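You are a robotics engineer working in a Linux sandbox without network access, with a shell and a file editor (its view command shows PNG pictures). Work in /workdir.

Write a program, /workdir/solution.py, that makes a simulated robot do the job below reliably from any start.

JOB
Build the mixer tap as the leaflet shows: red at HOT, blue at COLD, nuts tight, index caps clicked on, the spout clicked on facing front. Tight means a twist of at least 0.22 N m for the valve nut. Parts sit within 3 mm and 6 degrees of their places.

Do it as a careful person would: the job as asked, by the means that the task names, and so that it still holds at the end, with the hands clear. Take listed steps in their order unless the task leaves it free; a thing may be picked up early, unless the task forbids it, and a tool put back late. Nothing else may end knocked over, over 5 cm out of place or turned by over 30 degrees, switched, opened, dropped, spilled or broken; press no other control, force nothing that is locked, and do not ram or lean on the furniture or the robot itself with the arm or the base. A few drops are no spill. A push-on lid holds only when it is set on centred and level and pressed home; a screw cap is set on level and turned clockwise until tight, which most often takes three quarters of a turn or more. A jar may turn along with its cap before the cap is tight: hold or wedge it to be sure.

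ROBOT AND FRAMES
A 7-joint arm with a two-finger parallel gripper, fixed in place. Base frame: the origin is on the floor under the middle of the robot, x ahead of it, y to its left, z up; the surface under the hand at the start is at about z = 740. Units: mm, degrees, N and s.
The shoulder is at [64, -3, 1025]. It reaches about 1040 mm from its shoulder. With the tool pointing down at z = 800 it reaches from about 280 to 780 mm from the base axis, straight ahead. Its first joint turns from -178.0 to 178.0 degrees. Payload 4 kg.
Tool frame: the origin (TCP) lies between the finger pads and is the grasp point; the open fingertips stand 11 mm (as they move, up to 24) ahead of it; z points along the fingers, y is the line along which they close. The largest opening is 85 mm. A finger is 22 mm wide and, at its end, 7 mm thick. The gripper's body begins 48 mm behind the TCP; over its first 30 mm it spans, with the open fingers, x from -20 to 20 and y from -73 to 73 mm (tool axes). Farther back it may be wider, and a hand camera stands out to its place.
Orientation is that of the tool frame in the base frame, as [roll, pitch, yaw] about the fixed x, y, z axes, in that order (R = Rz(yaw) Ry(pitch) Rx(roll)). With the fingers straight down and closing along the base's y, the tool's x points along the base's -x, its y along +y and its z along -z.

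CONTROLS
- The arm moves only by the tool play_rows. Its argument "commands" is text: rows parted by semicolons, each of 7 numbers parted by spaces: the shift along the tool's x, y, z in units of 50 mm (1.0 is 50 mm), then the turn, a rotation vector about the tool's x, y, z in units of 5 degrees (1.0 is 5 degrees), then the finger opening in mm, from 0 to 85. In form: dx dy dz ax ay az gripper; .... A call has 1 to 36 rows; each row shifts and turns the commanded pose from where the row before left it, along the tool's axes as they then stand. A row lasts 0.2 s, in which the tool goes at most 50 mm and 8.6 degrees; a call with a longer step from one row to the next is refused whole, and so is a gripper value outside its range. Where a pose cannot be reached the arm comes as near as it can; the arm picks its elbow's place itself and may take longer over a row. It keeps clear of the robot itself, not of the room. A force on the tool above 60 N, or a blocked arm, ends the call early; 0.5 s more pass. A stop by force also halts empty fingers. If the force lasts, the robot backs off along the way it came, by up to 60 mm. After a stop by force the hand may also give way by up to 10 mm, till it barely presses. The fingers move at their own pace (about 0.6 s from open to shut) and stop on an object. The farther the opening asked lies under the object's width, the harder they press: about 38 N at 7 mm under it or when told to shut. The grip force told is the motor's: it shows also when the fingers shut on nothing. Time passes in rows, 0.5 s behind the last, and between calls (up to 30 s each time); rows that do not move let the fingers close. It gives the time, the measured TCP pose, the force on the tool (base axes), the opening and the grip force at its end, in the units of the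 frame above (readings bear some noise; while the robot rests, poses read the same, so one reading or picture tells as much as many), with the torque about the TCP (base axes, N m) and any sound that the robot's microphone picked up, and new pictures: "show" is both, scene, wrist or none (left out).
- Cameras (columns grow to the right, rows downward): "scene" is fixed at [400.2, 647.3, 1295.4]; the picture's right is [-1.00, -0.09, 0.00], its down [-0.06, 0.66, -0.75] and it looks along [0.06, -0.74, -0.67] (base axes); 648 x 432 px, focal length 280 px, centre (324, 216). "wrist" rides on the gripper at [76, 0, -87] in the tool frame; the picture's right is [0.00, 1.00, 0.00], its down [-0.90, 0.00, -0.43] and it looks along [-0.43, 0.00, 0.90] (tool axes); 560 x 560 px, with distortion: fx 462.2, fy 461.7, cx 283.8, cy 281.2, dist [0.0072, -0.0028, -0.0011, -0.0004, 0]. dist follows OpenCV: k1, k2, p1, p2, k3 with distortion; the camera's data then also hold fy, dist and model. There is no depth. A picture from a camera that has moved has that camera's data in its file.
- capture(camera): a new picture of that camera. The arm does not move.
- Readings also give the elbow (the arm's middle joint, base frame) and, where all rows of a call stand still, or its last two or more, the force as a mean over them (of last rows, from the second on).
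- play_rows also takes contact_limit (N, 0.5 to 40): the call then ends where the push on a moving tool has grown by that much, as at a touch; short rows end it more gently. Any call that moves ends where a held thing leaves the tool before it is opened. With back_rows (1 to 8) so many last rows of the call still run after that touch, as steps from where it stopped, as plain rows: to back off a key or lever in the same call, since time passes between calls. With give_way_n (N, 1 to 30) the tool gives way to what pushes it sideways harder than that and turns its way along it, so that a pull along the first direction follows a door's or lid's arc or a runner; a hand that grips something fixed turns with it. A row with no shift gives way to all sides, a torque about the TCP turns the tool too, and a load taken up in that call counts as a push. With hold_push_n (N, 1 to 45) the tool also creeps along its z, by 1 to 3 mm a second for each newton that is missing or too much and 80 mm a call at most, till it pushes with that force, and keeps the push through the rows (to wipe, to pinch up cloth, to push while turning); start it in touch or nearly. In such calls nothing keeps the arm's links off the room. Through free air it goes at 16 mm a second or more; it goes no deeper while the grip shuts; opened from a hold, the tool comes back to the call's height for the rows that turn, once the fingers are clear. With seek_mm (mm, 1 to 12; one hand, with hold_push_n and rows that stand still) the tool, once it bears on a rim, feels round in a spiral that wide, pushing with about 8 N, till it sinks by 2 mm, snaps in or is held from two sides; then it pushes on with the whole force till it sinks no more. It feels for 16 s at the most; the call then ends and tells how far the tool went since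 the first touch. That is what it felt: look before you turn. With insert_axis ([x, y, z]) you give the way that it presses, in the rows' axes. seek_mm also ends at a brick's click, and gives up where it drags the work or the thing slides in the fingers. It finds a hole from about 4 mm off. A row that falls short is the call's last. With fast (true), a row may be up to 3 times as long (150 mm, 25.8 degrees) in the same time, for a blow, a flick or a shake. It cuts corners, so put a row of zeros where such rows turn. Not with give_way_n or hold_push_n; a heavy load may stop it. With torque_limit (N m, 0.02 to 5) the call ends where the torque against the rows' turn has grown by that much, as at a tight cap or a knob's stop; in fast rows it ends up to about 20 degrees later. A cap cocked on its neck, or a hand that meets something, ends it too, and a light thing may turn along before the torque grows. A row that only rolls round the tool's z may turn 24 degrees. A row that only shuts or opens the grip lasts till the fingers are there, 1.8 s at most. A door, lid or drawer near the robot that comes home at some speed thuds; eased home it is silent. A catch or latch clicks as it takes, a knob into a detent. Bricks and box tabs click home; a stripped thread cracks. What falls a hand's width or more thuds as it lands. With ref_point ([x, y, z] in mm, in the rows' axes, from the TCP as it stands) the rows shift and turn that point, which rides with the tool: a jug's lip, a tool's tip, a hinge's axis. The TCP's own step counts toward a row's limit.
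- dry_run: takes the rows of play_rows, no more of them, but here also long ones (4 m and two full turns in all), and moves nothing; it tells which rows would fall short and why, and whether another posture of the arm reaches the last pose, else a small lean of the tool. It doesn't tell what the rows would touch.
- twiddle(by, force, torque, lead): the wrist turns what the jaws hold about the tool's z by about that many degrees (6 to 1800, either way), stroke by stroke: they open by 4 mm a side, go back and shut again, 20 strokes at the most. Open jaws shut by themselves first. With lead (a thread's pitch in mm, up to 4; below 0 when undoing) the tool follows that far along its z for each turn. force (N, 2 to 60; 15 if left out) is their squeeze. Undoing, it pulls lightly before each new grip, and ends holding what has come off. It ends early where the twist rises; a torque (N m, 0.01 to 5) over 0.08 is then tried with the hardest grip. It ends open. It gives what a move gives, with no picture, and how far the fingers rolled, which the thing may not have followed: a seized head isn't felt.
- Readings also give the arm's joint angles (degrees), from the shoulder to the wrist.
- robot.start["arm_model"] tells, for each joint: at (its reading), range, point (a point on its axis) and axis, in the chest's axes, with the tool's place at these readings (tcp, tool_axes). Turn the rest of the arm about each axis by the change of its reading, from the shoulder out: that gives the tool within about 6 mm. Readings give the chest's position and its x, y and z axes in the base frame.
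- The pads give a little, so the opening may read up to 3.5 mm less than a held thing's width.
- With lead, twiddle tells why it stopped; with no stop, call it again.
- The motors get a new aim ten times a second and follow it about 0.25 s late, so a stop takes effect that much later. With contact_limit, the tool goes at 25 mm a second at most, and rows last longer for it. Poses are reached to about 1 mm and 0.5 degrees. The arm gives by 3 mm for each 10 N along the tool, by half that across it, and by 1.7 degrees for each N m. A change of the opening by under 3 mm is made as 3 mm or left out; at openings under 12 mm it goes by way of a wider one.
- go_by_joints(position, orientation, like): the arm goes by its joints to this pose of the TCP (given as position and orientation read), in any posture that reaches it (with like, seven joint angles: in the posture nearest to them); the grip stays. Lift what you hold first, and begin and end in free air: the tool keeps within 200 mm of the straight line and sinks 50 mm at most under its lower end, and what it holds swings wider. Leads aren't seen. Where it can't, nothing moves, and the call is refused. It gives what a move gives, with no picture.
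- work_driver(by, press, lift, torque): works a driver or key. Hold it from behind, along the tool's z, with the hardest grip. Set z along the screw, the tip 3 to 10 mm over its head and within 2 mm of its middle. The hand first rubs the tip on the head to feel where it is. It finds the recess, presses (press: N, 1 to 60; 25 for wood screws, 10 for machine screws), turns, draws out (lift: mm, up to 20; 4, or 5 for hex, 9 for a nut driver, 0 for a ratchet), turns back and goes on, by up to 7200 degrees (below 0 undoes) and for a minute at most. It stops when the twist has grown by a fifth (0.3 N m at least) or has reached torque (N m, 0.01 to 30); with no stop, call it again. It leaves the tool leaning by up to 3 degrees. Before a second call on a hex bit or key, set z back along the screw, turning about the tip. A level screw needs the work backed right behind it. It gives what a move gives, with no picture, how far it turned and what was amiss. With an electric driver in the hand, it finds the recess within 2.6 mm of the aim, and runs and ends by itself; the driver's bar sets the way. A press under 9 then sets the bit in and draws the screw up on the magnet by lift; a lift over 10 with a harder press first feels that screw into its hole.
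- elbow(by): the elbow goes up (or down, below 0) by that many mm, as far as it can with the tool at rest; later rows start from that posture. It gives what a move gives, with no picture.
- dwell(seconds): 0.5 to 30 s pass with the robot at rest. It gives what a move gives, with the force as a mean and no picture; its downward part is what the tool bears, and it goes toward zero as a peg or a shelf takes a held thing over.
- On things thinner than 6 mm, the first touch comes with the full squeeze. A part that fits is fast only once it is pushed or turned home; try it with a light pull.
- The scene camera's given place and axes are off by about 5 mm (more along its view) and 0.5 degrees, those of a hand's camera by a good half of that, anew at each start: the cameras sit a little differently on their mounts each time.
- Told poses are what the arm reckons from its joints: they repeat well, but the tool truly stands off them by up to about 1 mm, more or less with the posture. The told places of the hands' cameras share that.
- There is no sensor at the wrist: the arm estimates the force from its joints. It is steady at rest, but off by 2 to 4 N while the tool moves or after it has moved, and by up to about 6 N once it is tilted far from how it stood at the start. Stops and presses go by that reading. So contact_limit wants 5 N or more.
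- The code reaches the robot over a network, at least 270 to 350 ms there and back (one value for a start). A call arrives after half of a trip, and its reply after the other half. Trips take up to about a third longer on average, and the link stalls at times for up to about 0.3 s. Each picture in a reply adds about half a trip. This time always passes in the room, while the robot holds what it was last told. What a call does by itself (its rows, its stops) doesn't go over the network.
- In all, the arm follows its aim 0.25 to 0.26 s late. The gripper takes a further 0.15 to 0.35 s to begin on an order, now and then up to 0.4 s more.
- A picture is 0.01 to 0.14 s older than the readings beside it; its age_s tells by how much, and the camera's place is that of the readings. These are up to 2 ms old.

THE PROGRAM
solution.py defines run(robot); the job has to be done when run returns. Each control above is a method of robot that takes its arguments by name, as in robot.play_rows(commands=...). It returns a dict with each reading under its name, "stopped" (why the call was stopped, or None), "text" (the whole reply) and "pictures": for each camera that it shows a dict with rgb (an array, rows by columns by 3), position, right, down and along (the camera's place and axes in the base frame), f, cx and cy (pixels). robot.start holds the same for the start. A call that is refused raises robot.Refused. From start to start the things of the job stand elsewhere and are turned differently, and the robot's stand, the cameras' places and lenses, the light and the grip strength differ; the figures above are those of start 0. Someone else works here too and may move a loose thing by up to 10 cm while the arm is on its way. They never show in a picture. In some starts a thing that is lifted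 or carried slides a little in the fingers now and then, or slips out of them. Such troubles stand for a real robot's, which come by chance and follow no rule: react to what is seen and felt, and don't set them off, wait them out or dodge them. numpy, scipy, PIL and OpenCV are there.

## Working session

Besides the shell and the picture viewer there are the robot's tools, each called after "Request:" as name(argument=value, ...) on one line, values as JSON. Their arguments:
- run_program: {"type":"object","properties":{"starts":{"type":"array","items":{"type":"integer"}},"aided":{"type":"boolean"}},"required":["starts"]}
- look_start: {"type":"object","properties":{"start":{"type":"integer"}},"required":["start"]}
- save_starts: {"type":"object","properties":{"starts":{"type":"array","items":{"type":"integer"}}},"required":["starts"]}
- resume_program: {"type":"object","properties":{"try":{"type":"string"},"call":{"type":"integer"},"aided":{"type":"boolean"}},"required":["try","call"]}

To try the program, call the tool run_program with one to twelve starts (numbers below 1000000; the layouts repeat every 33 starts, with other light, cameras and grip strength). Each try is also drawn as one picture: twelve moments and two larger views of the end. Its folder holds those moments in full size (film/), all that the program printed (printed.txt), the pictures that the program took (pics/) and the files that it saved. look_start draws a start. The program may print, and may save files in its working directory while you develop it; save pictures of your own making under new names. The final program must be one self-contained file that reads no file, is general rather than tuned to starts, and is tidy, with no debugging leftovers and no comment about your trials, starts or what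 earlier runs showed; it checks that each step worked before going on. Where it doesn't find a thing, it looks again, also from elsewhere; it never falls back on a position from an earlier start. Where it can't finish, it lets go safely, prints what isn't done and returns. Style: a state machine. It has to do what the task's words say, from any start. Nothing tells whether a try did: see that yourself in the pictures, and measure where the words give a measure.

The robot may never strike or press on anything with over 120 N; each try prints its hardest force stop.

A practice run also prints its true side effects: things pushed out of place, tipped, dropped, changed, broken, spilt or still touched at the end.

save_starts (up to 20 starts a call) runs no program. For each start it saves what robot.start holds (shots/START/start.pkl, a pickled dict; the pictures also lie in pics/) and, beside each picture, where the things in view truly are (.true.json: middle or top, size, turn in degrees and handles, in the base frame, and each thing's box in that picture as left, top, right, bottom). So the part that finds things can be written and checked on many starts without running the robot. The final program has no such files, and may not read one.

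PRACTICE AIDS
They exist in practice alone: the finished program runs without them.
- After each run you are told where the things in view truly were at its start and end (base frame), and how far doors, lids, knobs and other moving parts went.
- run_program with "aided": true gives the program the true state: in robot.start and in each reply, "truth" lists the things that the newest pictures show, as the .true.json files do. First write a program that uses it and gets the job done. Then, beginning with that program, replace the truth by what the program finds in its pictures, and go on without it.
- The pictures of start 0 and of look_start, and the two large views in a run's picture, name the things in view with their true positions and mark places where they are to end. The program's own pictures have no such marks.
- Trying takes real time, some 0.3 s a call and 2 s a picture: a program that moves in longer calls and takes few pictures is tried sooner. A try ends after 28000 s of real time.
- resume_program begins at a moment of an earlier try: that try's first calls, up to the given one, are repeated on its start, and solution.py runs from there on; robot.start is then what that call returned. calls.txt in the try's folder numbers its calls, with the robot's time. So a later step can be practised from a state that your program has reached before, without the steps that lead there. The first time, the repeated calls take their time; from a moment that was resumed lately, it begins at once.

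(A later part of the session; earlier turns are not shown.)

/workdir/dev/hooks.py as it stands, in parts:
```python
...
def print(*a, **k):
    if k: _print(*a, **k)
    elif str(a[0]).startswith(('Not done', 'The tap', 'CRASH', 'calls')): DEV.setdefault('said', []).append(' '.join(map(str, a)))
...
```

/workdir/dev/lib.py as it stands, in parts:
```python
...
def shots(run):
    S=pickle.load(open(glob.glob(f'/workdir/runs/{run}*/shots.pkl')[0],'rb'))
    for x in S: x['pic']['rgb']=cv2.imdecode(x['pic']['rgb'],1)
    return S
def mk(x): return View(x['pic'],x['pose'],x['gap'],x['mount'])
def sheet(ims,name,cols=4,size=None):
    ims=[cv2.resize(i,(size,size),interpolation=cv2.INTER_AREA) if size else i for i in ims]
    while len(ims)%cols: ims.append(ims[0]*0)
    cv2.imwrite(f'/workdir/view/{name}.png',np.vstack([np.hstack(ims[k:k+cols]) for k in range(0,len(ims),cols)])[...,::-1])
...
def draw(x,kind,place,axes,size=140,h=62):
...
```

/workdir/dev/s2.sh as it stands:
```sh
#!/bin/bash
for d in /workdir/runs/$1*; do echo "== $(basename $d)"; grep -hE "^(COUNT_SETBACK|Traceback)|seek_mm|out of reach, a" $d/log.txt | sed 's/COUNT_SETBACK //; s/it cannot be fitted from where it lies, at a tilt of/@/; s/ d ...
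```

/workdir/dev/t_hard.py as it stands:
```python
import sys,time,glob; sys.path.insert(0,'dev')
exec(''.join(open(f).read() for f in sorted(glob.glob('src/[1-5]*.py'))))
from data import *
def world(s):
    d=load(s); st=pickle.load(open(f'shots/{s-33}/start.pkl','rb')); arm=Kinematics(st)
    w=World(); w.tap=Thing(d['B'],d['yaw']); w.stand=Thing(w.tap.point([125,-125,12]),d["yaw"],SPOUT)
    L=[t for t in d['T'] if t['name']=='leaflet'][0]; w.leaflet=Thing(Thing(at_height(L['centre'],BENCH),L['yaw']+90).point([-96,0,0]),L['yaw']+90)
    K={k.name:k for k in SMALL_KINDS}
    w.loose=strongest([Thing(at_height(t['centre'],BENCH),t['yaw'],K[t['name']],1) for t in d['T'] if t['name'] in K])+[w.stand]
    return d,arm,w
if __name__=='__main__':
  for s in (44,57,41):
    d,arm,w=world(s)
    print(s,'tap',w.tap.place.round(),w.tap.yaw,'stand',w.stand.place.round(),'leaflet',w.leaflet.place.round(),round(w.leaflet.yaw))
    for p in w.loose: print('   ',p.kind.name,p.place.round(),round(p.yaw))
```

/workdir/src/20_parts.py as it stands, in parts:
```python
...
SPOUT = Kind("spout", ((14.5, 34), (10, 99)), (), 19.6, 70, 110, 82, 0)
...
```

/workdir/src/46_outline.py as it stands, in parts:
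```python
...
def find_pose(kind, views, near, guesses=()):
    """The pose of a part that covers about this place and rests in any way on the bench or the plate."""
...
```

Request:
run_program(starts=[160,161,162,163,164,165,166,167,168,169,170,171])

```text
start 160: the program ran to its end; ended at 1195 s after 463 calls; force stops 0; side effects: none; picture: runs/036_start160/film.png
truly, at the start (base frame, mm): red valve middle [483.0, -50.0, 771.0], turned -168.0 degrees; valve shroud middle [471.0, 85.0, 753.0], turned 58.0 degrees; cross handle middle [699.0, 464.0, 750.0], turned 116.0 degrees; blue valve middle [736.0, -172.0, 771.0], turned 171.0 degrees; valve shroud middle [829.0, -82.0, 753.0], turned -21.0 degrees; cross handle middle [851.0, -189.0, 750.0], turned 127.0 degrees; bearing ring middle [718.0, 178.0, 744.0], turned 164.0 degrees; spout collar middle [566.0, -259.0, 747.0], turned -148.0 degrees; valve nut middle [627.0, 308.0, 748.0], turned -99.0 degrees; red index cap middle [458.0, 307.0, 747.0], turned -78.0 degrees; valve nut middle [667.0, -140.0, 748.0], turned -173.0 degrees; blue index cap middle [530.0, -127.0, 747.0], turned -86.0 degrees; swan neck spout middle [725.0, 4.0, 838.0], turned -180.0 degrees
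truly, at the end (base frame, mm): valve shroud middle [601.0, 161.0, 813.0], turned 76.0 degrees; cross handle middle [600.0, -20.0, 836.0], turned -179.0 degrees; valve shroud middle [600.0, -20.0, 813.0], turned -11.0 degrees; cross handle middle [601.0, 161.0, 836.0], turned 178.0 degrees; spout collar middle [601.0, 70.0, 815.0], turned -68.0 degrees; red index cap middle [600.0, 161.0, 855.0], turned -99.0 degrees; blue index cap middle [600.0, -20.0, 855.0], turned -21.0 degrees; swan neck spout middle [541.0, 70.0, 908.0], turned -90.0 degrees
calls 463 sim 1195.0 real 689 0 calls 463 sim 1195.0 real 689

start 161: the program ran to its end; ended at 1159 s after 458 calls; force stops 0; side effects: none; picture: runs/036_start161/film.png
truly, at the start (base frame, mm): red valve middle [505.0, -19.0, 771.0], turned -130.0 degrees; valve shroud middle [652.0, 356.0, 753.0], turned -85.0 degrees; cross handle middle [420.0, 109.0, 750.0], turned -164.0 degrees; blue valve middle [792.0, -188.0, 771.0], turned 72.0 degrees; valve shroud middle [708.0, -158.0, 753.0], turned -47.0 degrees; cross handle middle [743.0, -264.0, 750.0], turned -99.0 degrees; spout collar middle [518.0, -264.0, 747.0], turned 97.0 degrees; valve nut middle [500.0, 294.0, 748.0], turned -91.0 degrees; valve nut middle [606.0, -166.0, 748.0], turned -92.0 degrees; blue index cap middle [504.0, -105.0, 747.0], turned -119.0 degrees; swan neck spout middle [725.0, 4.0, 838.0], turned -180.0 degrees
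truly, at the end (base frame, mm): valve shroud middle [601.0, 159.0, 813.0], turned -87.0 degrees; cross handle middle [600.0, 160.0, 836.0], turned 180.0 degrees; valve shroud middle [600.0, -21.0, 813.0], turned -62.0 degrees; cross handle middle [599.0, -20.0, 836.0], turned -90.0 degrees; spout collar middle [600.0, 69.0, 815.0], turned -180.0 degrees; red index cap middle [600.0, 159.0, 855.0], turned -59.0 degrees; blue index cap middle [600.0, -20.0, 855.0], turned -114.0 degrees; swan neck spout middle [541.0, 70.0, 908.0], turned -90.0 degrees
calls 458 sim 1158.5 real 649 0 calls 458 sim 1158.5 real 649

start 162: the program ran to its end; ended at 1346 s after 516 calls; force stops 0; side effects: none; picture: runs/036_start162/film.png
truly, at the start (base frame, mm): red valve middle [504.0, 438.0, 771.0], turned -90.0 degrees; valve shroud middle [471.0, 120.0, 753.0], turned -134.0 degrees; cross handle middle [642.0, 361.0, 750.0], turned 162.0 degrees; blue valve middle [880.0, -55.0, 771.0], turned -172.0 degrees; valve shroud middle [488.0, -44.0, 753.0], turned 42.0 degrees; cross handle middle [363.0, -47.0, 750.0], turned -112.0 degrees; bearing ring middle [713.0, 193.0, 744.0], turned -163.0 degrees; spout collar middle [672.0, -310.0, 747.0], turned 10.0 degrees; valve nut middle [481.0, 202.0, 748.0], turned 131.0 degrees; red index cap middle [548.0, 358.0, 747.0], turned -73.0 degrees; valve nut middle [716.0, -136.0, 748.0], turned -54.0 degrees; blue index cap middle [485.0, -180.0, 747.0], turned -117.0 degrees; swan neck spout middle [725.0, 4.0, 838.0], turned 180.0 degrees
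truly, at the end (base frame, mm): valve shroud middle [600.0, 160.0, 813.0], turned -121.0 degrees; cross handle middle [600.0, 160.0, 836.0], turned 180.0 degrees; valve shroud middle [600.0, -19.0, 813.0], turned 24.0 degrees; cross handle middle [600.0, -20.0, 836.0], turned 180.0 degrees; spout collar middle [600.0, 71.0, 815.0], turned 97.0 degrees; red index cap middle [600.0, 160.0, 855.0], turned -93.0 degrees; blue index cap middle [600.0, -20.0, 855.0], turned -97.0 degrees; swan neck spout middle [541.0, 69.0, 908.0], turned -89.0 degrees
calls 516 sim 1345.8 real 755 0 calls 516 sim 1345.8 real 755

start 163: the program ran to its end; ended at 1359 s after 526 calls; force stops 0; side effects: none; picture: runs/036_start163/film.png
truly, at the start (base frame, mm): red valve middle [436.0, -3.0, 771.0], turned -169.0 degrees; valve shroud middle [362.0, 97.0, 753.0], turned 71.0 degrees; cross handle middle [696.0, 351.0, 750.0], turned 24.0 degrees; blue valve middle [789.0, -184.0, 771.0], turned -92.0 degrees; valve shroud middle [647.0, -431.0, 753.0], turned -136.0 degrees; cross handle middle [780.0, -282.0, 750.0], turned 93.0 degrees; bearing ring middle [474.0, 142.0, 744.0], turned -43.0 degrees; spout collar middle [556.0, -436.0, 747.0], turned 92.0 degrees; valve nut middle [733.0, 188.0, 748.0], turned -85.0 degrees; red index cap middle [457.0, 211.0, 747.0], turned -95.0 degrees; valve nut middle [481.0, -211.0, 748.0], turned 177.0 degrees; blue index cap middle [629.0, -307.0, 747.0], turned -70.0 degrees; swan neck spout middle [725.0, -96.0, 838.0], turned 180.0 degrees
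truly, at the end (base frame, mm): valve shroud middle [599.0, 60.0, 813.0], turned 85.0 degrees; cross handle middle [600.0, 60.0, 836.0], turned 0.0 degrees; valve shroud middle [600.0, -119.0, 813.0], turned -137.0 degrees; cross handle middle [600.0, -120.0, 836.0], turned 90.0 degrees; spout collar middle [601.0, -30.0, 815.0], turned 79.0 degrees; red index cap middle [600.0, 60.0, 855.0], turned -130.0 degrees; blue index cap middle [600.0, -120.0, 855.0], turned -54.0 degrees; swan neck spout middle [541.0, -30.0, 908.0], turned -90.0 degrees
calls 526 sim 1358.7 real 765 0 calls 526 sim 1358.7 real 765

start 164: the program ran to its end; ended at 1196 s after 478 calls; force stops 0; side effects: none; picture: runs/036_start164/film.png
truly, at the start (base frame, mm): red valve middle [107.0, -684.0, 771.0], turned 86.0 degrees; valve shroud middle [214.0, -671.0, 753.0], turned 9.0 degrees; cross handle middle [224.0, -357.0, 750.0], turned 165.0 degrees; blue valve middle [168.0, -443.0, 771.0], turned 52.0 degrees; valve shroud middle [-75.0, -448.0, 753.0], turned -93.0 degrees; cross handle middle [-262.0, -401.0, 750.0], turned 81.0 degrees; bearing ring middle [306.0, -656.0, 744.0], turned 138.0 degrees; spout collar middle [10.0, -459.0, 747.0], turned -180.0 degrees; valve nut middle [297.0, -589.0, 748.0], turned -158.0 degrees; red index cap middle [367.0, -530.0, 747.0], turned 13.0 degrees; valve nut middle [-167.0, -647.0, 748.0], turned -79.0 degrees; blue index cap middle [-190.0, -447.0, 747.0], turned 120.0 degrees; swan neck spout middle [4.0, -675.0, 838.0], turned 90.0 degrees
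truly, at the end (base frame, mm): valve shroud middle [-21.0, -551.0, 813.0], turned -161.0 degrees; cross handle middle [159.0, -550.0, 836.0], turned -180.0 degrees; valve shroud middle [159.0, -550.0, 813.0], turned -40.0 degrees; cross handle middle [-20.0, -551.0, 836.0], turned 90.0 degrees; spout collar middle [69.0, -550.0, 815.0], turned -127.0 degrees; red index cap middle [160.0, -550.0, 855.0], turned -8.0 degrees; blue index cap middle [-20.0, -550.0, 855.0], turned 141.0 degrees; swan neck spout middle [70.0, -491.0, 908.0], turned -180.0 degrees
calls 478 sim 1196.1 real 691 0 calls 478 sim 1196.1 real 691

start 165: the program ran to its end; ended at 1333 s after 515 calls; force stops 0; side effects: none; picture: runs/036_start165/film.png
truly, at the start (base frame, mm): red valve middle [458.0, 119.0, 771.0], turned -128.0 degrees; valve shroud middle [424.0, 226.0, 753.0], turned 11.0 degrees; cross handle middle [429.0, 372.0, 750.0], turned 91.0 degrees; blue valve middle [471.0, -58.0, 771.0], turned -66.0 degrees; valve shroud middle [702.0, -152.0, 753.0], turned 119.0 degrees; cross handle middle [531.0, -302.0, 750.0], turned -68.0 degrees; bearing ring middle [502.0, 372.0, 744.0], turned 25.0 degrees; spout collar middle [677.0, -292.0, 747.0], turned 158.0 degrees; valve nut middle [706.0, 217.0, 748.0], turned -81.0 degrees; valve nut middle [625.0, -183.0, 748.0], turned -113.0 degrees; blue index cap middle [534.0, -125.0, 747.0], turned -47.0 degrees; swan neck spout middle [725.0, 4.0, 838.0], turned 180.0 degrees
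truly, at the end (base frame, mm): valve shroud middle [600.0, 160.0, 813.0], turned 10.0 degrees; cross handle middle [600.0, -20.0, 836.0], turned 0.0 degrees; valve shroud middle [600.0, -20.0, 813.0], turned 137.0 degrees; cross handle middle [601.0, 160.0, 836.0], turned 0.0 degrees; spout collar middle [601.0, 70.0, 815.0], turned -124.0 degrees; red index cap middle [600.0, 160.0, 855.0], turned 118.0 degrees; blue index cap middle [600.0, -20.0, 855.0], turned 24.0 degrees; swan neck spout middle [541.0, 69.0, 908.0], turned -90.0 degrees
calls 515 sim 1333.3 real 741 0 calls 515 sim 1333.3 real 741

start 166: the program ran to its end; ended at 1334 s after 512 calls; force stops 0; side effects: none; picture: runs/036_start166/film.png
truly, at the start (base frame, mm): red valve middle [698.0, 138.0, 771.0], turned 172.0 degrees; valve shroud middle [591.0, 397.0, 753.0], turned 133.0 degrees; cross handle middle [458.0, 226.0, 750.0], turned -1.0 degrees; blue valve middle [388.0, -235.0, 771.0], turned 62.0 degrees; valve shroud middle [405.0, 38.0, 753.0], turned -45.0 degrees; cross handle middle [793.0, -145.0, 750.0], turned -162.0 degrees; bearing ring middle [679.0, 302.0, 744.0], turned -103.0 degrees; spout collar middle [571.0, -317.0, 747.0], turned -82.0 degrees; valve nut middle [534.0, 229.0, 748.0], turned -67.0 degrees; red index cap middle [394.0, 218.0, 747.0], turned -73.0 degrees; valve nut middle [549.0, -178.0, 748.0], turned -113.0 degrees; blue index cap middle [473.0, -167.0, 747.0], turned 98.0 degrees; swan neck spout middle [675.0, -46.0, 838.0], turned -180.0 degrees
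truly, at the end (base frame, mm): valve shroud middle [550.0, 110.0, 813.0], turned 128.0 degrees; cross handle middle [550.0, 110.0, 836.0], turned 0.0 degrees; valve shroud middle [550.0, -70.0, 813.0], turned -79.0 degrees; cross handle middle [550.0, -70.0, 836.0], turned -179.0 degrees; spout collar middle [550.0, 19.0, 815.0], turned -89.0 degrees; red index cap middle [550.0, 110.0, 855.0], turned -94.0 degrees; blue index cap middle [550.0, -70.0, 855.0], turned -176.0 degrees; swan neck spout middle [491.0, 20.0, 908.0], turned -90.0 degrees
calls 512 sim 1333.5 real 750 0 calls 512 sim 1333.5 real 750

start 167: the program ran to its end; ended at 1159 s after 452 calls; force stops 0; side effects: none; picture: runs/036_start167/film.png
truly, at the start (base frame, mm): red valve middle [666.0, 354.0, 771.0], turned -31.0 degrees; valve shroud middle [467.0, 164.0, 753.0], turned -107.0 degrees; cross handle middle [413.0, 317.0, 750.0], turned 21.0 degrees; blue valve middle [638.0, -352.0, 771.0], turned -37.0 degrees; valve shroud middle [726.0, -132.0, 753.0], turned -139.0 degrees; cross handle middle [506.0, -126.0, 750.0], turned 120.0 degrees; bearing ring middle [546.0, 258.0, 744.0], turned 114.0 degrees; spout collar middle [503.0, -260.0, 747.0], turned 103.0 degrees; valve nut middle [692.0, 287.0, 748.0], turned -83.0 degrees; red index cap middle [536.0, 349.0, 747.0], turned -137.0 degrees; valve nut middle [652.0, -130.0, 748.0], turned -84.0 degrees; blue index cap middle [575.0, -217.0, 747.0], turned -63.0 degrees; swan neck spout middle [725.0, 4.0, 838.0], turned 180.0 degrees
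truly, at the end (base frame, mm): valve shroud middle [600.0, 161.0, 813.0], turned -100.0 degrees; cross handle middle [600.0, -20.0, 836.0], turned -90.0 degrees; valve shroud middle [599.0, -20.0, 813.0], turned -110.0 degrees; cross handle middle [600.0, 161.0, 836.0], turned 180.0 degrees; spout collar middle [600.0, 71.0, 815.0], turned -173.0 degrees; red index cap middle [600.0, 160.0, 855.0], turned -156.0 degrees; blue index cap middle [600.0, -20.0, 856.0], turned -42.0 degrees; swan neck spout middle [541.0, 70.0, 908.0], turned -90.0 degrees
calls 452 sim 1158.7 real 670 0 calls 452 sim 1158.7 real 670

start 168: the program ran to its end; ended at 1154 s after 454 calls; force stops 0; side effects: none; picture: runs/036_start168/film.png
truly, at the start (base frame, mm): red valve middle [725.0, 232.0, 771.0], turned -68.0 degrees; valve shroud middle [686.0, 91.0, 753.0], turned 38.0 degrees; cross handle middle [436.0, 100.0, 750.0], turned 149.0 degrees; blue valve middle [738.0, -179.0, 771.0], turned 77.0 degrees; valve shroud middle [421.0, 10.0, 753.0], turned 159.0 degrees; cross handle middle [629.0, -274.0, 750.0], turned 68.0 degrees; bearing ring middle [493.0, 359.0, 744.0], turned -134.0 degrees; spout collar middle [729.0, -341.0, 747.0], turned -12.0 degrees; valve nut middle [554.0, 223.0, 748.0], turned -93.0 degrees; red index cap middle [607.0, 238.0, 747.0], turned -113.0 degrees; valve nut middle [556.0, -185.0, 748.0], turned -79.0 degrees; blue index cap middle [663.0, -195.0, 747.0], turned 99.0 degrees; swan neck spout middle [725.0, -46.0, 838.0], turned 180.0 degrees
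truly, at the end (base frame, mm): valve shroud middle [600.0, -70.0, 813.0], turned 11.0 degrees; cross handle middle [600.0, 111.0, 836.0], turned 180.0 degrees; valve shroud middle [599.0, 110.0, 813.0], turned 157.0 degrees; cross handle middle [600.0, -70.0, 836.0], turned 90.0 degrees; spout collar middle [600.0, 21.0, 815.0], turned 69.0 degrees; red index cap middle [600.0, 110.0, 855.0], turned -125.0 degrees; blue index cap middle [600.0, -70.0, 855.0], turned 109.0 degrees; swan neck spout middle [541.0, 20.0, 908.0], turned -90.0 degrees
calls 454 sim 1154.1 real 647 0 calls 454 sim 1154.1 real 647

start 169: the program ran to its end; ended at 2053 s after 755 calls; force stops 0; side effects: none; picture: runs/036_start169/film.png
truly, at the start (base frame, mm): red valve middle [526.0, 232.0, 771.0], turned 165.0 degrees; valve shroud middle [600.0, 427.0, 753.0], turned -100.0 degrees; cross handle middle [731.0, 262.0, 750.0], turned 169.0 degrees; blue valve middle [868.0, -263.0, 771.0], turned 139.0 degrees; valve shroud middle [729.0, 152.0, 753.0], turned 140.0 degrees; cross handle middle [576.0, -289.0, 750.0], turned -163.0 degrees; bearing ring middle [815.0, 429.0, 744.0], turned 68.0 degrees; spout collar middle [472.0, -154.0, 747.0], turned -139.0 degrees; valve nut middle [620.0, 277.0, 748.0], turned -22.0 degrees; red index cap middle [659.0, 361.0, 747.0], turned -116.0 degrees; valve nut middle [598.0, -167.0, 748.0], turned -99.0 degrees; blue index cap middle [474.0, -76.0, 747.0], turned 113.0 degrees; swan neck spout middle [725.0, 4.0, 838.0], turned 180.0 degrees
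truly, at the end (base frame, mm): valve shroud middle [599.0, 159.0, 813.0], turned -99.0 degrees; cross handle middle [601.0, -20.0, 836.0], turned 90.0 degrees; valve shroud middle [600.0, -20.0, 813.0], turned -35.0 degrees; cross handle middle [600.0, 160.0, 836.0], turned -90.0 degrees; spout collar middle [600.0, 69.0, 815.0], turned -65.0 degrees; red index cap middle [600.0, 160.0, 856.0], turned -131.0 degrees; blue index cap middle [600.0, -20.0, 855.0], turned 121.0 degrees; swan neck spout middle [541.0, 71.0, 908.0], turned -91.0 degrees
calls 753 sim 2053.0 real 1069 0 calls 753 sim 2053.0 real 1069

start 170: the program ran to its end; ended at 1202 s after 471 calls; force stops 0; side effects: none; picture: runs/036_start170/film.png
truly, at the start (base frame, mm): red valve middle [669.0, 129.0, 771.0], turned 26.0 degrees; valve shroud middle [391.0, 164.0, 753.0], turned 116.0 degrees; cross handle middle [666.0, 214.0, 750.0], turned -40.0 degrees; blue valve middle [719.0, -147.0, 771.0], turned -179.0 degrees; valve shroud middle [411.0, 5.0, 753.0], turned 123.0 degrees; cross handle middle [530.0, -270.0, 750.0], turned 159.0 degrees; bearing ring middle [666.0, 311.0, 744.0], turned 179.0 degrees; spout collar middle [638.0, -185.0, 747.0], turned 107.0 degrees; valve nut middle [579.0, 304.0, 748.0], turned -55.0 degrees; red index cap middle [475.0, 356.0, 747.0], turned -120.0 degrees; valve nut middle [450.0, -123.0, 748.0], turned -59.0 degrees; blue index cap middle [552.0, -143.0, 747.0], turned -81.0 degrees; swan neck spout middle [675.0, 4.0, 838.0], turned 180.0 degrees
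truly, at the end (base frame, mm): valve shroud middle [550.0, 160.0, 813.0], turned 121.0 degrees; cross handle middle [550.0, -21.0, 836.0], turned -89.0 degrees; valve shroud middle [550.0, -21.0, 813.0], turned 94.0 degrees; cross handle middle [550.0, 160.0, 836.0], turned -89.0 degrees; spout collar middle [550.0, 69.0, 815.0], turned 179.0 degrees; red index cap middle [550.0, 160.0, 855.0], turned -143.0 degrees; blue index cap middle [550.0, -21.0, 855.0], turned -67.0 degrees; swan neck spout middle [491.0, 70.0, 908.0], turned -90.0 degrees
calls 471 sim 1202.2 real 674 0 calls 471 sim 1202.2 real 674

start 171: the program ran to its end; ended at 1335 s after 520 calls; force stops 0; side effects: none; picture: runs/036_start171/film.png
truly, at the start (base frame, mm): red valve middle [279.0, -645.0, 771.0], turned -46.0 degrees; valve shroud middle [223.0, -446.0, 753.0], turned 120.0 degrees; cross handle middle [48.0, -428.0, 750.0], turned 14.0 degrees; blue valve middle [24.0, -339.0, 771.0], turned 94.0 degrees; valve shroud middle [-25.0, -779.0, 753.0], turned 53.0 degrees; cross handle middle [-146.0, -723.0, 750.0], turned -157.0 degrees; bearing ring middle [474.0, -688.0, 744.0], turned 171.0 degrees; spout collar middle [-255.0, -513.0, 747.0], turned -58.0 degrees; valve nut middle [331.0, -493.0, 748.0], turned 5.0 degrees; red index cap middle [393.0, -438.0, 747.0], turned 117.0 degrees; valve nut middle [-88.0, -460.0, 748.0], turned -163.0 degrees; blue index cap middle [-155.0, -525.0, 747.0], turned 160.0 degrees; swan neck spout middle [54.0, -675.0, 838.0], turned 90.0 degrees
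truly, at the end (base frame, mm): valve shroud middle [209.0, -550.0, 813.0], turned 130.0 degrees; cross handle middle [209.0, -550.0, 836.0], turned 90.0 degrees; valve shroud middle [29.0, -551.0, 813.0], turned 62.0 degrees; cross handle middle [29.0, -549.0, 836.0], turned 180.0 degrees; spout collar middle [119.0, -550.0, 815.0], turned 25.0 degrees; red index cap middle [210.0, -550.0, 855.0], turned 95.0 degrees; blue index cap middle [29.0, -550.0, 855.0], turned 179.0 degrees; swan neck spout middle [120.0, -491.0, 908.0], turned -180.0 degrees
calls 520 sim 1335.0 real 711 0 calls 520 sim 1335.0 real 711
```

```bash
cd /workdir && dev/s2.sh 036; grep -c REFUSED runs/036*/log.txt
```

```text
== 036_start160

== 036_start161

== 036_start162
 ring the fingers closed to 0 mm, not on it |
== 036_start163
 ring SLIP |
== 036_start164
 SEEK 5 |
== 036_start165
 handle hot the fingers closed to 0 mm, not on it |
== 036_start166
 spout collar SLIP |
== 036_start167

== 036_start168

== 036_start169
 shroud hot the fingers closed to 0 mm, not on it | shroud hot SLIP | shroud hot @ 180 | shroud hot @ 86 | shroud hot SLIP | SEEK 5 |
== 036_start170

== 036_start171
 nut hot SLIP |
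runs/036_start160/log.txt:0
runs/036_start161/log.txt:0
runs/036_start162/log.txt:0
runs/036_start163/log.txt:0
runs/036_start164/log.txt:0
runs/036_start165/log.txt:0
runs/036_start166/log.txt:0
runs/036_start167/log.txt:0
runs/036_start168/log.txt:0
runs/036_start169/log.txt:2
runs/036_start170/log.txt:0
runs/036_start171/log.txt:0
```

```bash
cd /workdir && grep -n "spout" runs/033_start132/log.txt | grep -v "^[0-9]*: *TRUE\|collar" | head -40 | cut -c1-200; grep -n "fallen" runs/033_start132/log.txt | tail -12; cat src/46_outline.py | sed -n 130,239p
```

```text
53:   tap [601.5, 69.6, 740.0] -0.17 [0.0, 0.0, 0.0, 0.0, 0.0, 0.0] [('spout', [725.9, -56.4], np.float32(0.17))]
1358:CHOOSE spout middle
1359:APPROACH spout middle part [725.9, -56.4, 752.0] yaw -0 lean 40 head -0
1367:GRASP spout middle part [725.1, -55.2, 752.0] yaw -0 lean 40 head -0
1373:CARRY spout middle
1382:INJECT spout [647.7, 17.0, 817.6]
1383:SETBACK spout middle it was let go
1389:COUNT_SETBACK spout middle it was let go
1390:WITHDRAW spout middle
1393:SEARCH spout middle
1435:EXAMINE spout middle
1443:COUNT_SETBACK spout middle it cannot be fitted from where it lies, at a tilt of 92 degrees
1444:PICK_UP spout middle
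1446:DRAG spout middle
1447:SETBACK spout middle the fingers cannot get at it
1448:COUNT_SETBACK spout middle the fingers cannot get at it
1449:WITHDRAW spout middle
1451:SEARCH spout middle
1494:EXAMINE spout middle
1502:COUNT_SETBACK spout middle it cannot be fitted from where it lies, at a tilt of 92 degrees
1503:PICK_UP spout middle
1505:DRAG spout middle
1506:SETBACK spout middle the fingers cannot get at it
1507:COUNT_SETBACK spout middle the fingers cannot get at it
1508:WITHDRAW spout middle
1510:SEARCH spout middle
1571:EXAMINE spout middle
1580:COUNT_SETBACK spout middle it cannot be fitted from where it lies, at a tilt of 92 degrees
1581:PICK_UP spout middle
1583:DRAG spout middle
1584:SETBACK spout middle the fingers cannot get at it
1585:COUNT_SETBACK spout middle the fingers cannot get at it
1586:WITHDRAW spout middle
1588:SEARCH spout middle
1631:EXAMINE spout middle
1639:COUNT_SETBACK spout middle it cannot be fitted from where it lies, at a tilt of 92 degrees
1640:PICK_UP spout middle
1642:DRAG spout middle
1643:SETBACK spout middle the fingers cannot get at it
1644:COUNT_SETBACK spout middle the fingers cannot get at it
1211:   fallen [564.0, -149.5, 749.8] axis [-0.14, 0.99, 0.04] S 0.19
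1445:   fallen [730.2, -15.4, 751.5] axis [0.98, 0.19, -0.03] S 0.11
1504:   fallen [732.6, -15.6, 751.4] axis [0.97, 0.22, -0.03] S 0.11
1582:   fallen [730.2, -15.3, 751.4] axis [0.98, 0.19, -0.03] S 0.12
1641:   fallen [730.3, -15.5, 751.4] axis [0.98, 0.19, -0.03] S 0.11
1700:   fallen [730.0, -15.5, 751.3] axis [0.98, 0.19, -0.03] S 0.12
1778:   fallen [732.6, -12.4, 757.6] axis [0.97, 0.2, -0.1] S 0.10
1806:   fallen [729.6, -14.0, 752.8] axis [0.98, 0.2, -0.03] S 0.12
1883:   fallen [730.8, -14.8, 751.4] axis [0.97, 0.23, -0.03] S 0.10
1945:   fallen [728.5, -13.4, 751.5] axis [0.98, 0.18, -0.03] S 0.11
2004:   fallen [730.1, -15.2, 751.4] axis [0.98, 0.22, -0.03] S 0.10
2083:   fallen [729.2, -13.1, 762.9] axis [0.97, 0.23, -0.03] S 0.10
        return [(places[k], axes[k]) for k in np.argsort(-np.concatenate(scores))[:count]]

    def lowest(self, axes):
        """How far the outline reaches below its origin."""
        return -(axes[..., 2, :] @ self.points[:, :3].T).min(-1)

    def polish(self, poses, spread):
        """Improves each pose by random steps that shrink; `spread` is three shifts and three turns."""
        random, middle = np.random.default_rng(0), self.points[:, :3].mean(0)
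        places, axes = map(np.array, zip(*poses))
        for blur, scale in zip(np.repeat([2, 1, 0.3], 6), np.geomspace(1.2, 0.08, 18)):
            shape = len(places), 32, 6
            steps = random.normal(size=shape) * spread * scale * (random.random(shape) < 0.6)
            steps[:, 0] = 0
            turns = Rotation.from_rotvec(steps[..., 3:].reshape(-1, 3), degrees=True).as_matrix()
            turned = turns.reshape(-1, 32, 3, 3) @ axes[:, None]
            moved = (places + axes @ middle)[:, None] + steps[..., :3] - turned @ middle
            scores = self.score(moved.reshape(-1, 3), turned.reshape(-1, 3, 3), blur).reshape(-1, 32)
            scores -= 0.02 * np.maximum(BENCH - 1.5 + self.lowest(turned) - moved[..., 2], 0)
            best = np.arange(len(places)), scores.argmax(1)
            places, axes = moved[best], turned[best]
        return list(zip(scores[best], zip(places, axes)))


def find_pose(kind, views, near, guesses=()):
    """The pose of a part that covers about this place and rests in any way on the bench or the plate."""
    matcher, random = Matcher(outline(kind), views, kind.colour), np.random.default_rng(0)
    spots, fits, spout = matcher.points[:, :3], [], kind is SPOUT
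    swing = 1.2 if spout else 2.7       # the turn that moves the outline by a millimetre

    def seeds(tilt, scatter, n):
        angles = np.column_stack([random.uniform(0, 360, n), random.normal(tilt, scatter, n),
                                  random.normal(180 * (np.arange(n) % 2), scatter if spout else 360)])
        axes = Rotation.from_euler("ZYZ", angles, degrees=True).as_matrix()
        anchors = random.choice(spots, n) * (1 if spout else random.random((n, 1)) ** [1, 1, 0])
        places = near + random.normal(0, 5, (n, 3)) - np.einsum("mij,mj->mi", axes, anchors)
        places[:, 2] = BENCH + PLATE_HEIGHT * (random.random(n) < 0.33) + matcher.lowest(axes)
        return matcher.best(places, axes, 12 if n > 10000 else 6)

    def askew(poses, spread):
        """Free fits, which have to be clearly better than those in a plain resting posture."""
        return [(score - (0.045 if spout else 0.025), pose)
                for score, pose in matcher.polish(poses, np.repeat([spread, swing * spread], 3))]

    def best():
        return max(fits, key=lambda fit: fit[0])

    for tilt, scatter, n in [(91.7, 0, 20000)] if spout else [(0, 0, 1500), (180, 0, 1500), (92, 2, 15000)]:
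        fits += matcher.polish(seeds(tilt, scatter, n), [3, 3, 0.1 + 0.4 * spout, scatter, scatter, 3 * swing])
    free = seeds(90, 15, 20000) if spout else seeds(90, 50, 12000)
    fits += askew([*free, *(pose for _, pose in fits[::3]), *guesses], 3)
    again = Fallen(kind, *best()[1]) if spout else Fallen(kind, *best()[1]).flipped()
    fits += askew([(again.foot, again.axes)] * 3, 1.5)
    return Fallen(kind, *best()[1], best()[0])


def fit_upright(points, views, things, spread):
    """The best of these upright poses of an outline, improved within a spread of shift, height and yaw."""
    matcher = Matcher(points, views)
    poses = matcher.best(*map(np.array, zip(*((thing.place, about_z(thing.yaw)) for thing in things))), 4)
    score, (place, axes) = max(matcher.polish(poses, [spread[0], spread[0], spread[1], 0, 0, spread[2]]),
                               key=lambda fit: fit[0])
    return Thing(place, bearing(axes[:, 0]), SPOUT, score)


def stand_outline():
    """The spout and the board that it stands on, from the spout's foot."""
    corners = [(-25, -25, 0), (25, -25, 0), (25, 145, 0), (-25, 145, 0), (-25, -25, 0)]
    return spout_outline() + circle(1, 3.7, 1, y=40) + circle(1, 3.7, 1, y=80) + chain(corners, 0)


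def spout_on_stand(views, guess):
    """The spout on its stand near a guess, or None. Its y axis points to the outlet."""
    spout = fit_upright(stand_outline(), views, [guess], (1.5, 0, 0.5))
    return spout if spout.score > 0.06 else None


def find_stand(views, tap):
    """The spout on its stand behind the tap, or None."""
    places = tap.point([(x, y, STAND_HEIGHT) for x in range(80, 260, 4) for y in range(-300, 301, 4)])
    things = [Thing(place, tap.yaw + side) for place in places for side in (0, 180)]
    return spout_on_stand(views, fit_upright(stand_outline()[::3], views, things, (2, 0, 1)))


def fit_leaflet(views, rough):
    """The leaflet's place, refined on its edges."""
    corners = [(LEAFLET_SLOPE * z, side * LEAFLET_WIDTH / 2, z) for side, z in ((-1, 120), (-1, 0), (1, 0), (1, 120))]
    things = [Thing(rough.point([x, y, 0]), rough.yaw + yaw)
              for x in range(-12, 13, 2) for y in range(-15, 16, 3) for yaw in np.arange(-3, 3.1, 0.5)]
    return fit_upright(chain(corners, 0), views, things, (1.5, 0, 0.4))


def find_changes(views, earlier, grid):
    """The places, on a grid of points, where the views show edges that earlier ones do not; best first."""
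    def contrast(light):
        return np.linalg.norm(np.dstack([cv2.Sobel(light, cv2.CV_32F, *order, scale=1 / 8)
                                         for order in ((1, 0), (0, 1))]), axis=-1)

    total, count = 0, 0.5
    for view, before in zip(views, earlier):
        corners = view.middle() + [(x, y, 0) for x in (-200, 200) for y in (-200, 200)]
        warp = cv2.getPerspectiveTransform(*(np.float32(v.project(corners)) for v in (before, view)))
        known, clear = (cv2.warpPerspective(image, warp, view.size) for image in (contrast(before.light), before.clear))
        new = np.clip((contrast(view.light) - 1.3 * cv2.dilate(known, np.ones((3, 3), np.uint8))) / 0.05 - 0.4, 0, 1)
        clear = np.float32(clear * view.clear)
        total = total + view.sample(cv2.GaussianBlur(new * clear, (0, 0), 10), view.project(grid))
        count = count + view.sample(cv2.GaussianBlur(clear, (0, 0), 10), view.project(grid))
    change = total / count
    peaks = (change > 0.09) & (change == cv2.dilate(change, np.ones((15, 15), np.uint8)))
    return grid[peaks][np.argsort(-change[peaks])]
```

```bash
cd /workdir && cat > dev/t23.py <<'EOF'
exec(open('/workdir/dev/lib.py').read())
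S=shots('033_start132')
ex=[x for x in S if x['state']=='examine' and x['step']==12]
print(len(ex))
views=[mk(x) for x in ex[:4]]
p=find_pose(SPOUT,views,np.array([730.,-15,751]))
print(p.foot,p.axes,p.score)
sheet([draw(x,SPOUT,p.foot,p.axes,330) for x in ex[:4]],'a',4)
EOF
export OMP_NUM_THREADS=1 OPENBLAS_NUM_THREADS=1; python dev/t23.py; sed -n 60,115p src/46_outline.py
```

```text
25
[641.6878002  -32.29854889 754.01886242] [[-0.02913576 -0.18826482  0.98168603]
 [-0.00558511  0.9821183   0.18818196]
 [-0.99955986  0.         -0.02966624]] 0.11074194
    if kind is SPOUT:
        return spout_outline(MIRROR * TUBE)
    return cup(*{NUT: (20.6, 16, 5.5, 17.9, 11.5, 6.5), SHROUD: (24.9, 26, 5.7, 22.5, 22, 5.5),
                 RING: (17.6, 9, 10.8, 10.8), COLLAR: (22, 14, 10.9, 18.3, 10, 11.5)}[kind])


@dataclass
class Fallen:
    """A part in any posture: the middle of its foot and its axes."""
    kind: Kind
    foot: np.ndarray
    axes: np.ndarray
    score: float = 0.0

    @classmethod
    def like(cls, thing):
        return cls(thing.kind, thing.place, about_z(thing.yaw))

    @property
    def tilt(self):
        return float(np.degrees(np.arccos(np.clip(self.axes[2, 2], -1, 1))))

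    def flipped(self):
        return Fallen(self.kind, self.foot + self.kind.height * self.axes[:, 2], self.axes @ about_y(180), self.score)

    @property
    def spots(self):
        return self.foot + np.array(outline(self.kind))[:, :3] @ self.axes.T

    @property
    def waist(self):
        return self.foot + self.kind.waist * self.axes[:, 2]


class Matcher:
    """Scores poses of an outline by how well it lies along the edges in some views."""

    def __init__(self, points, views, colour=""):
        self.points, self.views = np.array(points, np.float32), views
        self.fields = [np.dstack([*edge_field(view.light, view.clear, 0.025),
                                  tinted(view.light, colour) * view.clear, view.clear]) for view in views]
        self.blurred = {}

    def score(self, places, axes, blur):
        """Edges found, less a toll on those looked for, as a share of the outline; edges are blurred in mm."""
        table, total = self.points, 0
        if blur not in self.blurred:
            sigmas = [blur * view.lens[0, 0] / (view.position[2] - BENCH) for view in self.views]
            self.blurred[blur] = [cv2.GaussianBlur(field, (0, 0), sigma) * np.float32([np.hypot(1, sigma)] * 2 + [1, 1])
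                                  for field, sigma in zip(self.fields, sigmas)]
        for view, field in zip(self.views, self.blurred[blur]):
            eye = np.einsum("mi,mij->mj", view.position - places, axes).astype(np.float32)
            to_picture = (view.lens @ view.axes @ axes).astype(np.float32).transpose(0, 2, 1)
            rays = table[:, :3] - eye[:, None]
            if table[:, 13].any():
                rays += table[:, 13:14] * unit(np.cross(table[:, 3:6], rays))
```

View /workdir/view/a.png

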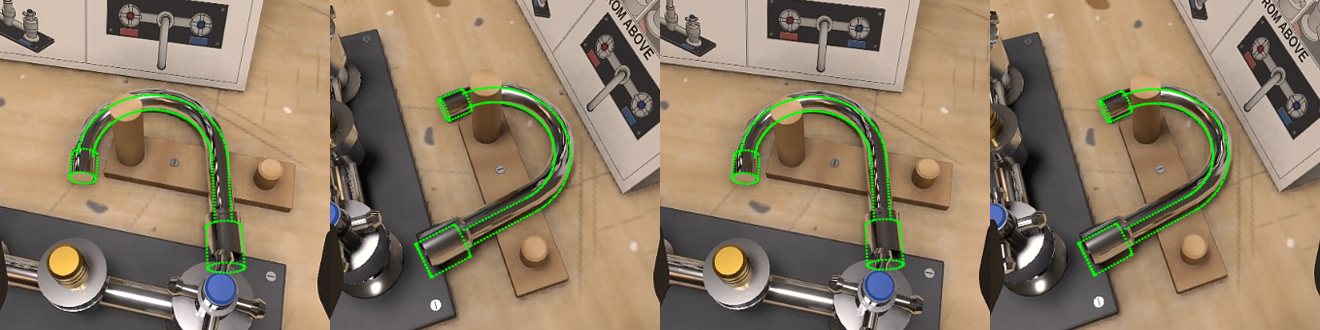

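```bash
cd /workdir && sed -n 1,59p src/46_outline.py; sed -n 115,131p src/46_outline.py; grep -l "EXAMINE spout middle" runs/*/log.txt; cat dev/t_rec.py
```

```text
# ---------------------------------------------------------------- parts in any posture

SPACING = 3.0   # between the points of an outline
MIRROR = 0.71   # the sides of a shiny bar that lies mirror the bench, so it seems thinner by this much
# An outline is a table of points: place, tangent, two normals of which one must face the camera by
# the given cosine, that cosine, the sideways offset of a silhouette, and whether it is a spot of colour.


def circle(height, radius, facing, side=0, least=0.0, y=0.0, painted=0):
    """A level circle that shows from above (facing 1) or below (-1) and, with `side`, on its near half."""
    angles = np.linspace(0, 2 * np.pi, int(2 * np.pi * radius / SPACING) + 1, endpoint=False)
    return [(radius * c, y + radius * s, height, -s, c, 0, 0, 0, facing, side * c, side * s, 0, least, 0, painted)
            for c, s in zip(np.cos(angles), np.sin(angles))]


def rod(start, end, radius):
    """The two silhouette lines of a round bar."""
    start, end = np.array(start, float), np.array(end, float)
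    n = int(np.ceil(np.linalg.norm(end - start) / SPACING))
    return [(*(start + (end - start) * (k + 0.5) / n), *unit(end - start), *[0] * 6, -1, offset, 0)
            for k in range(n) for offset in {radius, -radius}]


def chain(path, radius):
    return [point for a, b in zip(path, path[1:]) for point in rod(a, b, radius)]


def barrel(foot, top, radius, y=0.0):
    return (rod((0, y, foot), (0, y, top), radius)
            + circle(foot, radius, -1, 1, y=y) + circle(top, radius, 1, 1, y=y))


def cup(radius, height, hole, mouth, *inside):
    """A round part with a hole in its top and a mouth below; `inside` is a circle that shows through that."""
    return (barrel(0, height, radius) + circle(height, hole, 1, least=0.2) + circle(0, mouth, -1, least=0.2)
            + (circle(*inside, -1, least=0.6) if inside else []))


def spout_outline(radius=TUBE):
    path = [(0, 0, 38), *map(on_arch, np.linspace(0, 180, 32))]
    return barrel(0, 34, 14.5) + barrel(77, 100, 11.3, 2 * ARCH) + chain(path, radius)


def arms_outline():
    arms = [np.array([[r, 0, ARM_HEIGHT] for r in (13, 20, 23, 26)]) @ about_z(a) for a in (0, 90, 180, 270)]
    return [point for a, b, c, d in arms for point in rod(a, b, 3.7) + rod(c, d, 4.7)]


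def outline(kind):
    if kind in (RED_VALVE, BLUE_VALVE):
        return (barrel(0, 20, 11) + rod((0, 0, 22), (0, 0, 62), 4.6) + circle(62, 4.6, 1, 1)
                + circle(6, 11, 0, 1, 0.2) + circle(14, 11, 0, 1, 0.2) + circle(17, 11, 0, 1, 0.4, painted=1))
    if kind.colour:
        return (cup(9.5, 12, 0, 5.9, 9, 5.9) + rod((0, 0, 0), (0, 0, 11), MIRROR * 9.5)
                + circle(13, 7.8, 2, 1, 0.75, painted=1) + circle(14.4, 3, 2, 1, 0.75, painted=1))
    if kind is HANDLE:
        return cup(11.4, 21, 5.3, 6.9) + arms_outline()
                rays += table[:, 13:14] * unit(np.cross(table[:, 3:6], rays))
            local, ahead = rays @ to_picture, table[:, 3:6] @ to_picture
            pixels = local[..., :2] / np.maximum(local[..., 2:], 1)
            u, v = np.moveaxis(ahead[..., :2] - pixels * ahead[..., 2:], -1, 0) / np.float32(view.lens[0, 0])
            cosine, sine, tint, clear = np.moveaxis(view.sample(field, pixels), -1, 0)
            length = np.hypot(u, v) + 1e-6
            along = ((v * v - u * u) * cosine - 2 * u * v * sine) / length
            found = np.where(table[:, 14], 2.5 * tint - 0.5 * clear, along)
            facing = np.maximum(unit(eye) @ table[:, 6:9].T, unit(eye) @ table[:, 9:12].T) > table[:, 12]
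            total = total + np.mean(facing * (found - 0.25 * length * clear), axis=1)
        return total / len(self.views)

    def best(self, places, axes, count):
        """The poses that score best on blurred edges."""
        scores = [self.score(places[k:k + 1000], axes[k:k + 1000], 2) for k in range(0, len(places), 1000)]
        return [(places[k], axes[k]) for k in np.argsort(-np.concatenate(scores))[:count]]

runs/024_start90/log.txt
runs/025_start92/log.txt
runs/025_start93/log.txt
runs/025_start94/log.txt
runs/025_start95/log.txt
runs/025_start96/log.txt
runs/025_start97/log.txt
runs/027_start117/log.txt
runs/027_start118/log.txt
runs/030_start120/log.txt
runs/030_start121/log.txt
runs/030_start123/log.txt
runs/030_start124/log.txt
runs/030_start125/log.txt
runs/031_start120/log.txt
runs/031_start122/log.txt
runs/031_start127/log.txt
runs/031_start129/log.txt
runs/032_start126/log.txt
runs/032_start128/log.txt
runs/032_start129/log.txt
runs/032_start145/log.txt
runs/032_start157/log.txt
runs/033_start132/log.txt
runs/033_start133/log.txt
runs/033_start138/log.txt
runs/033_start143/log.txt
import sys; sys.path.insert(0,'/workdir/dev')
exec(open('/workdir/dev/t_hard.py').read().split('if __name__')[0])
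rng=np.random.default_rng(int(sys.argv[1]))
for n in range(int(sys.argv[2])):
    s=rng.integers(33,66); d,arm,w=world(s); P=Planner(arm,w)
    kind,tilt=[(RED_VALVE,90),(RED_VALVE,98),(NUT,180),(NUT,90),(SHROUD,180),(SHROUD,90),(HANDLE,180),(RED_CAP,180),(RED_CAP,90),(COLLAR,180),(RING,90),(SPOUT,91.7)][n%12]
    own=[p for p in w.loose if p.kind is kind][0]; w.loose.remove(own)
    if kind is SPOUT: w.loose=[]; w.fitted=[w.seated(k,st) for k,st in STEPS[:12]]
    while 1:
        f=Fallen(kind,np.zeros(3),about_z(rng.uniform(0,360))@about_y(tilt)@about_z(180*rng.integers(2)))
        t=rng.random(); spot=at_height(t*own.place+(1-t)*w.tap.place+rng.normal(0,50,3),BENCH)
        f.foot=spot-at_height(f.waist,f.spots[:,2].min())
        if clearance([(np.zeros(3),np.eye(3))],np.column_stack([f.spots,np.zeros(len(f.spots))]),w.blocks())>1: break
    out='%d %-8s %3d at %s:'%(s,kind.name[-8:],tilt,np.round(w.tap.local(spot)[:2])); t0=time.time()
    for k in range(4):
        g=P.pick(f)
        if not g: out+=' NO PICK'; break
        strokes,hold,pose=g; depth=(pose[0]+fingertip(kind.girth)*pose[1][:,2]-f.waist)@pose[1][:,2]
        out+=' [%d L%d hand %.0f d%.0f'%(strokes,hold.lean,np.degrees(np.arcsin(pose[1][2,0])),depth)
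        if kind is SPOUT and not strokes: out+='] fit'; break
        try: f,pose=P.site(hold,f.foot,'hot')
        except Trouble: out+=' NO SITE'; break
        out+=' -> tilt %.0f hand %.0f]'%(f.tilt,np.degrees(np.arcsin(pose[1][2,0])))
        if f.tilt<1 or kind is HANDLE and f.tilt<80: break
    print(out,'%.0fs'%(time.time()-t0))
```

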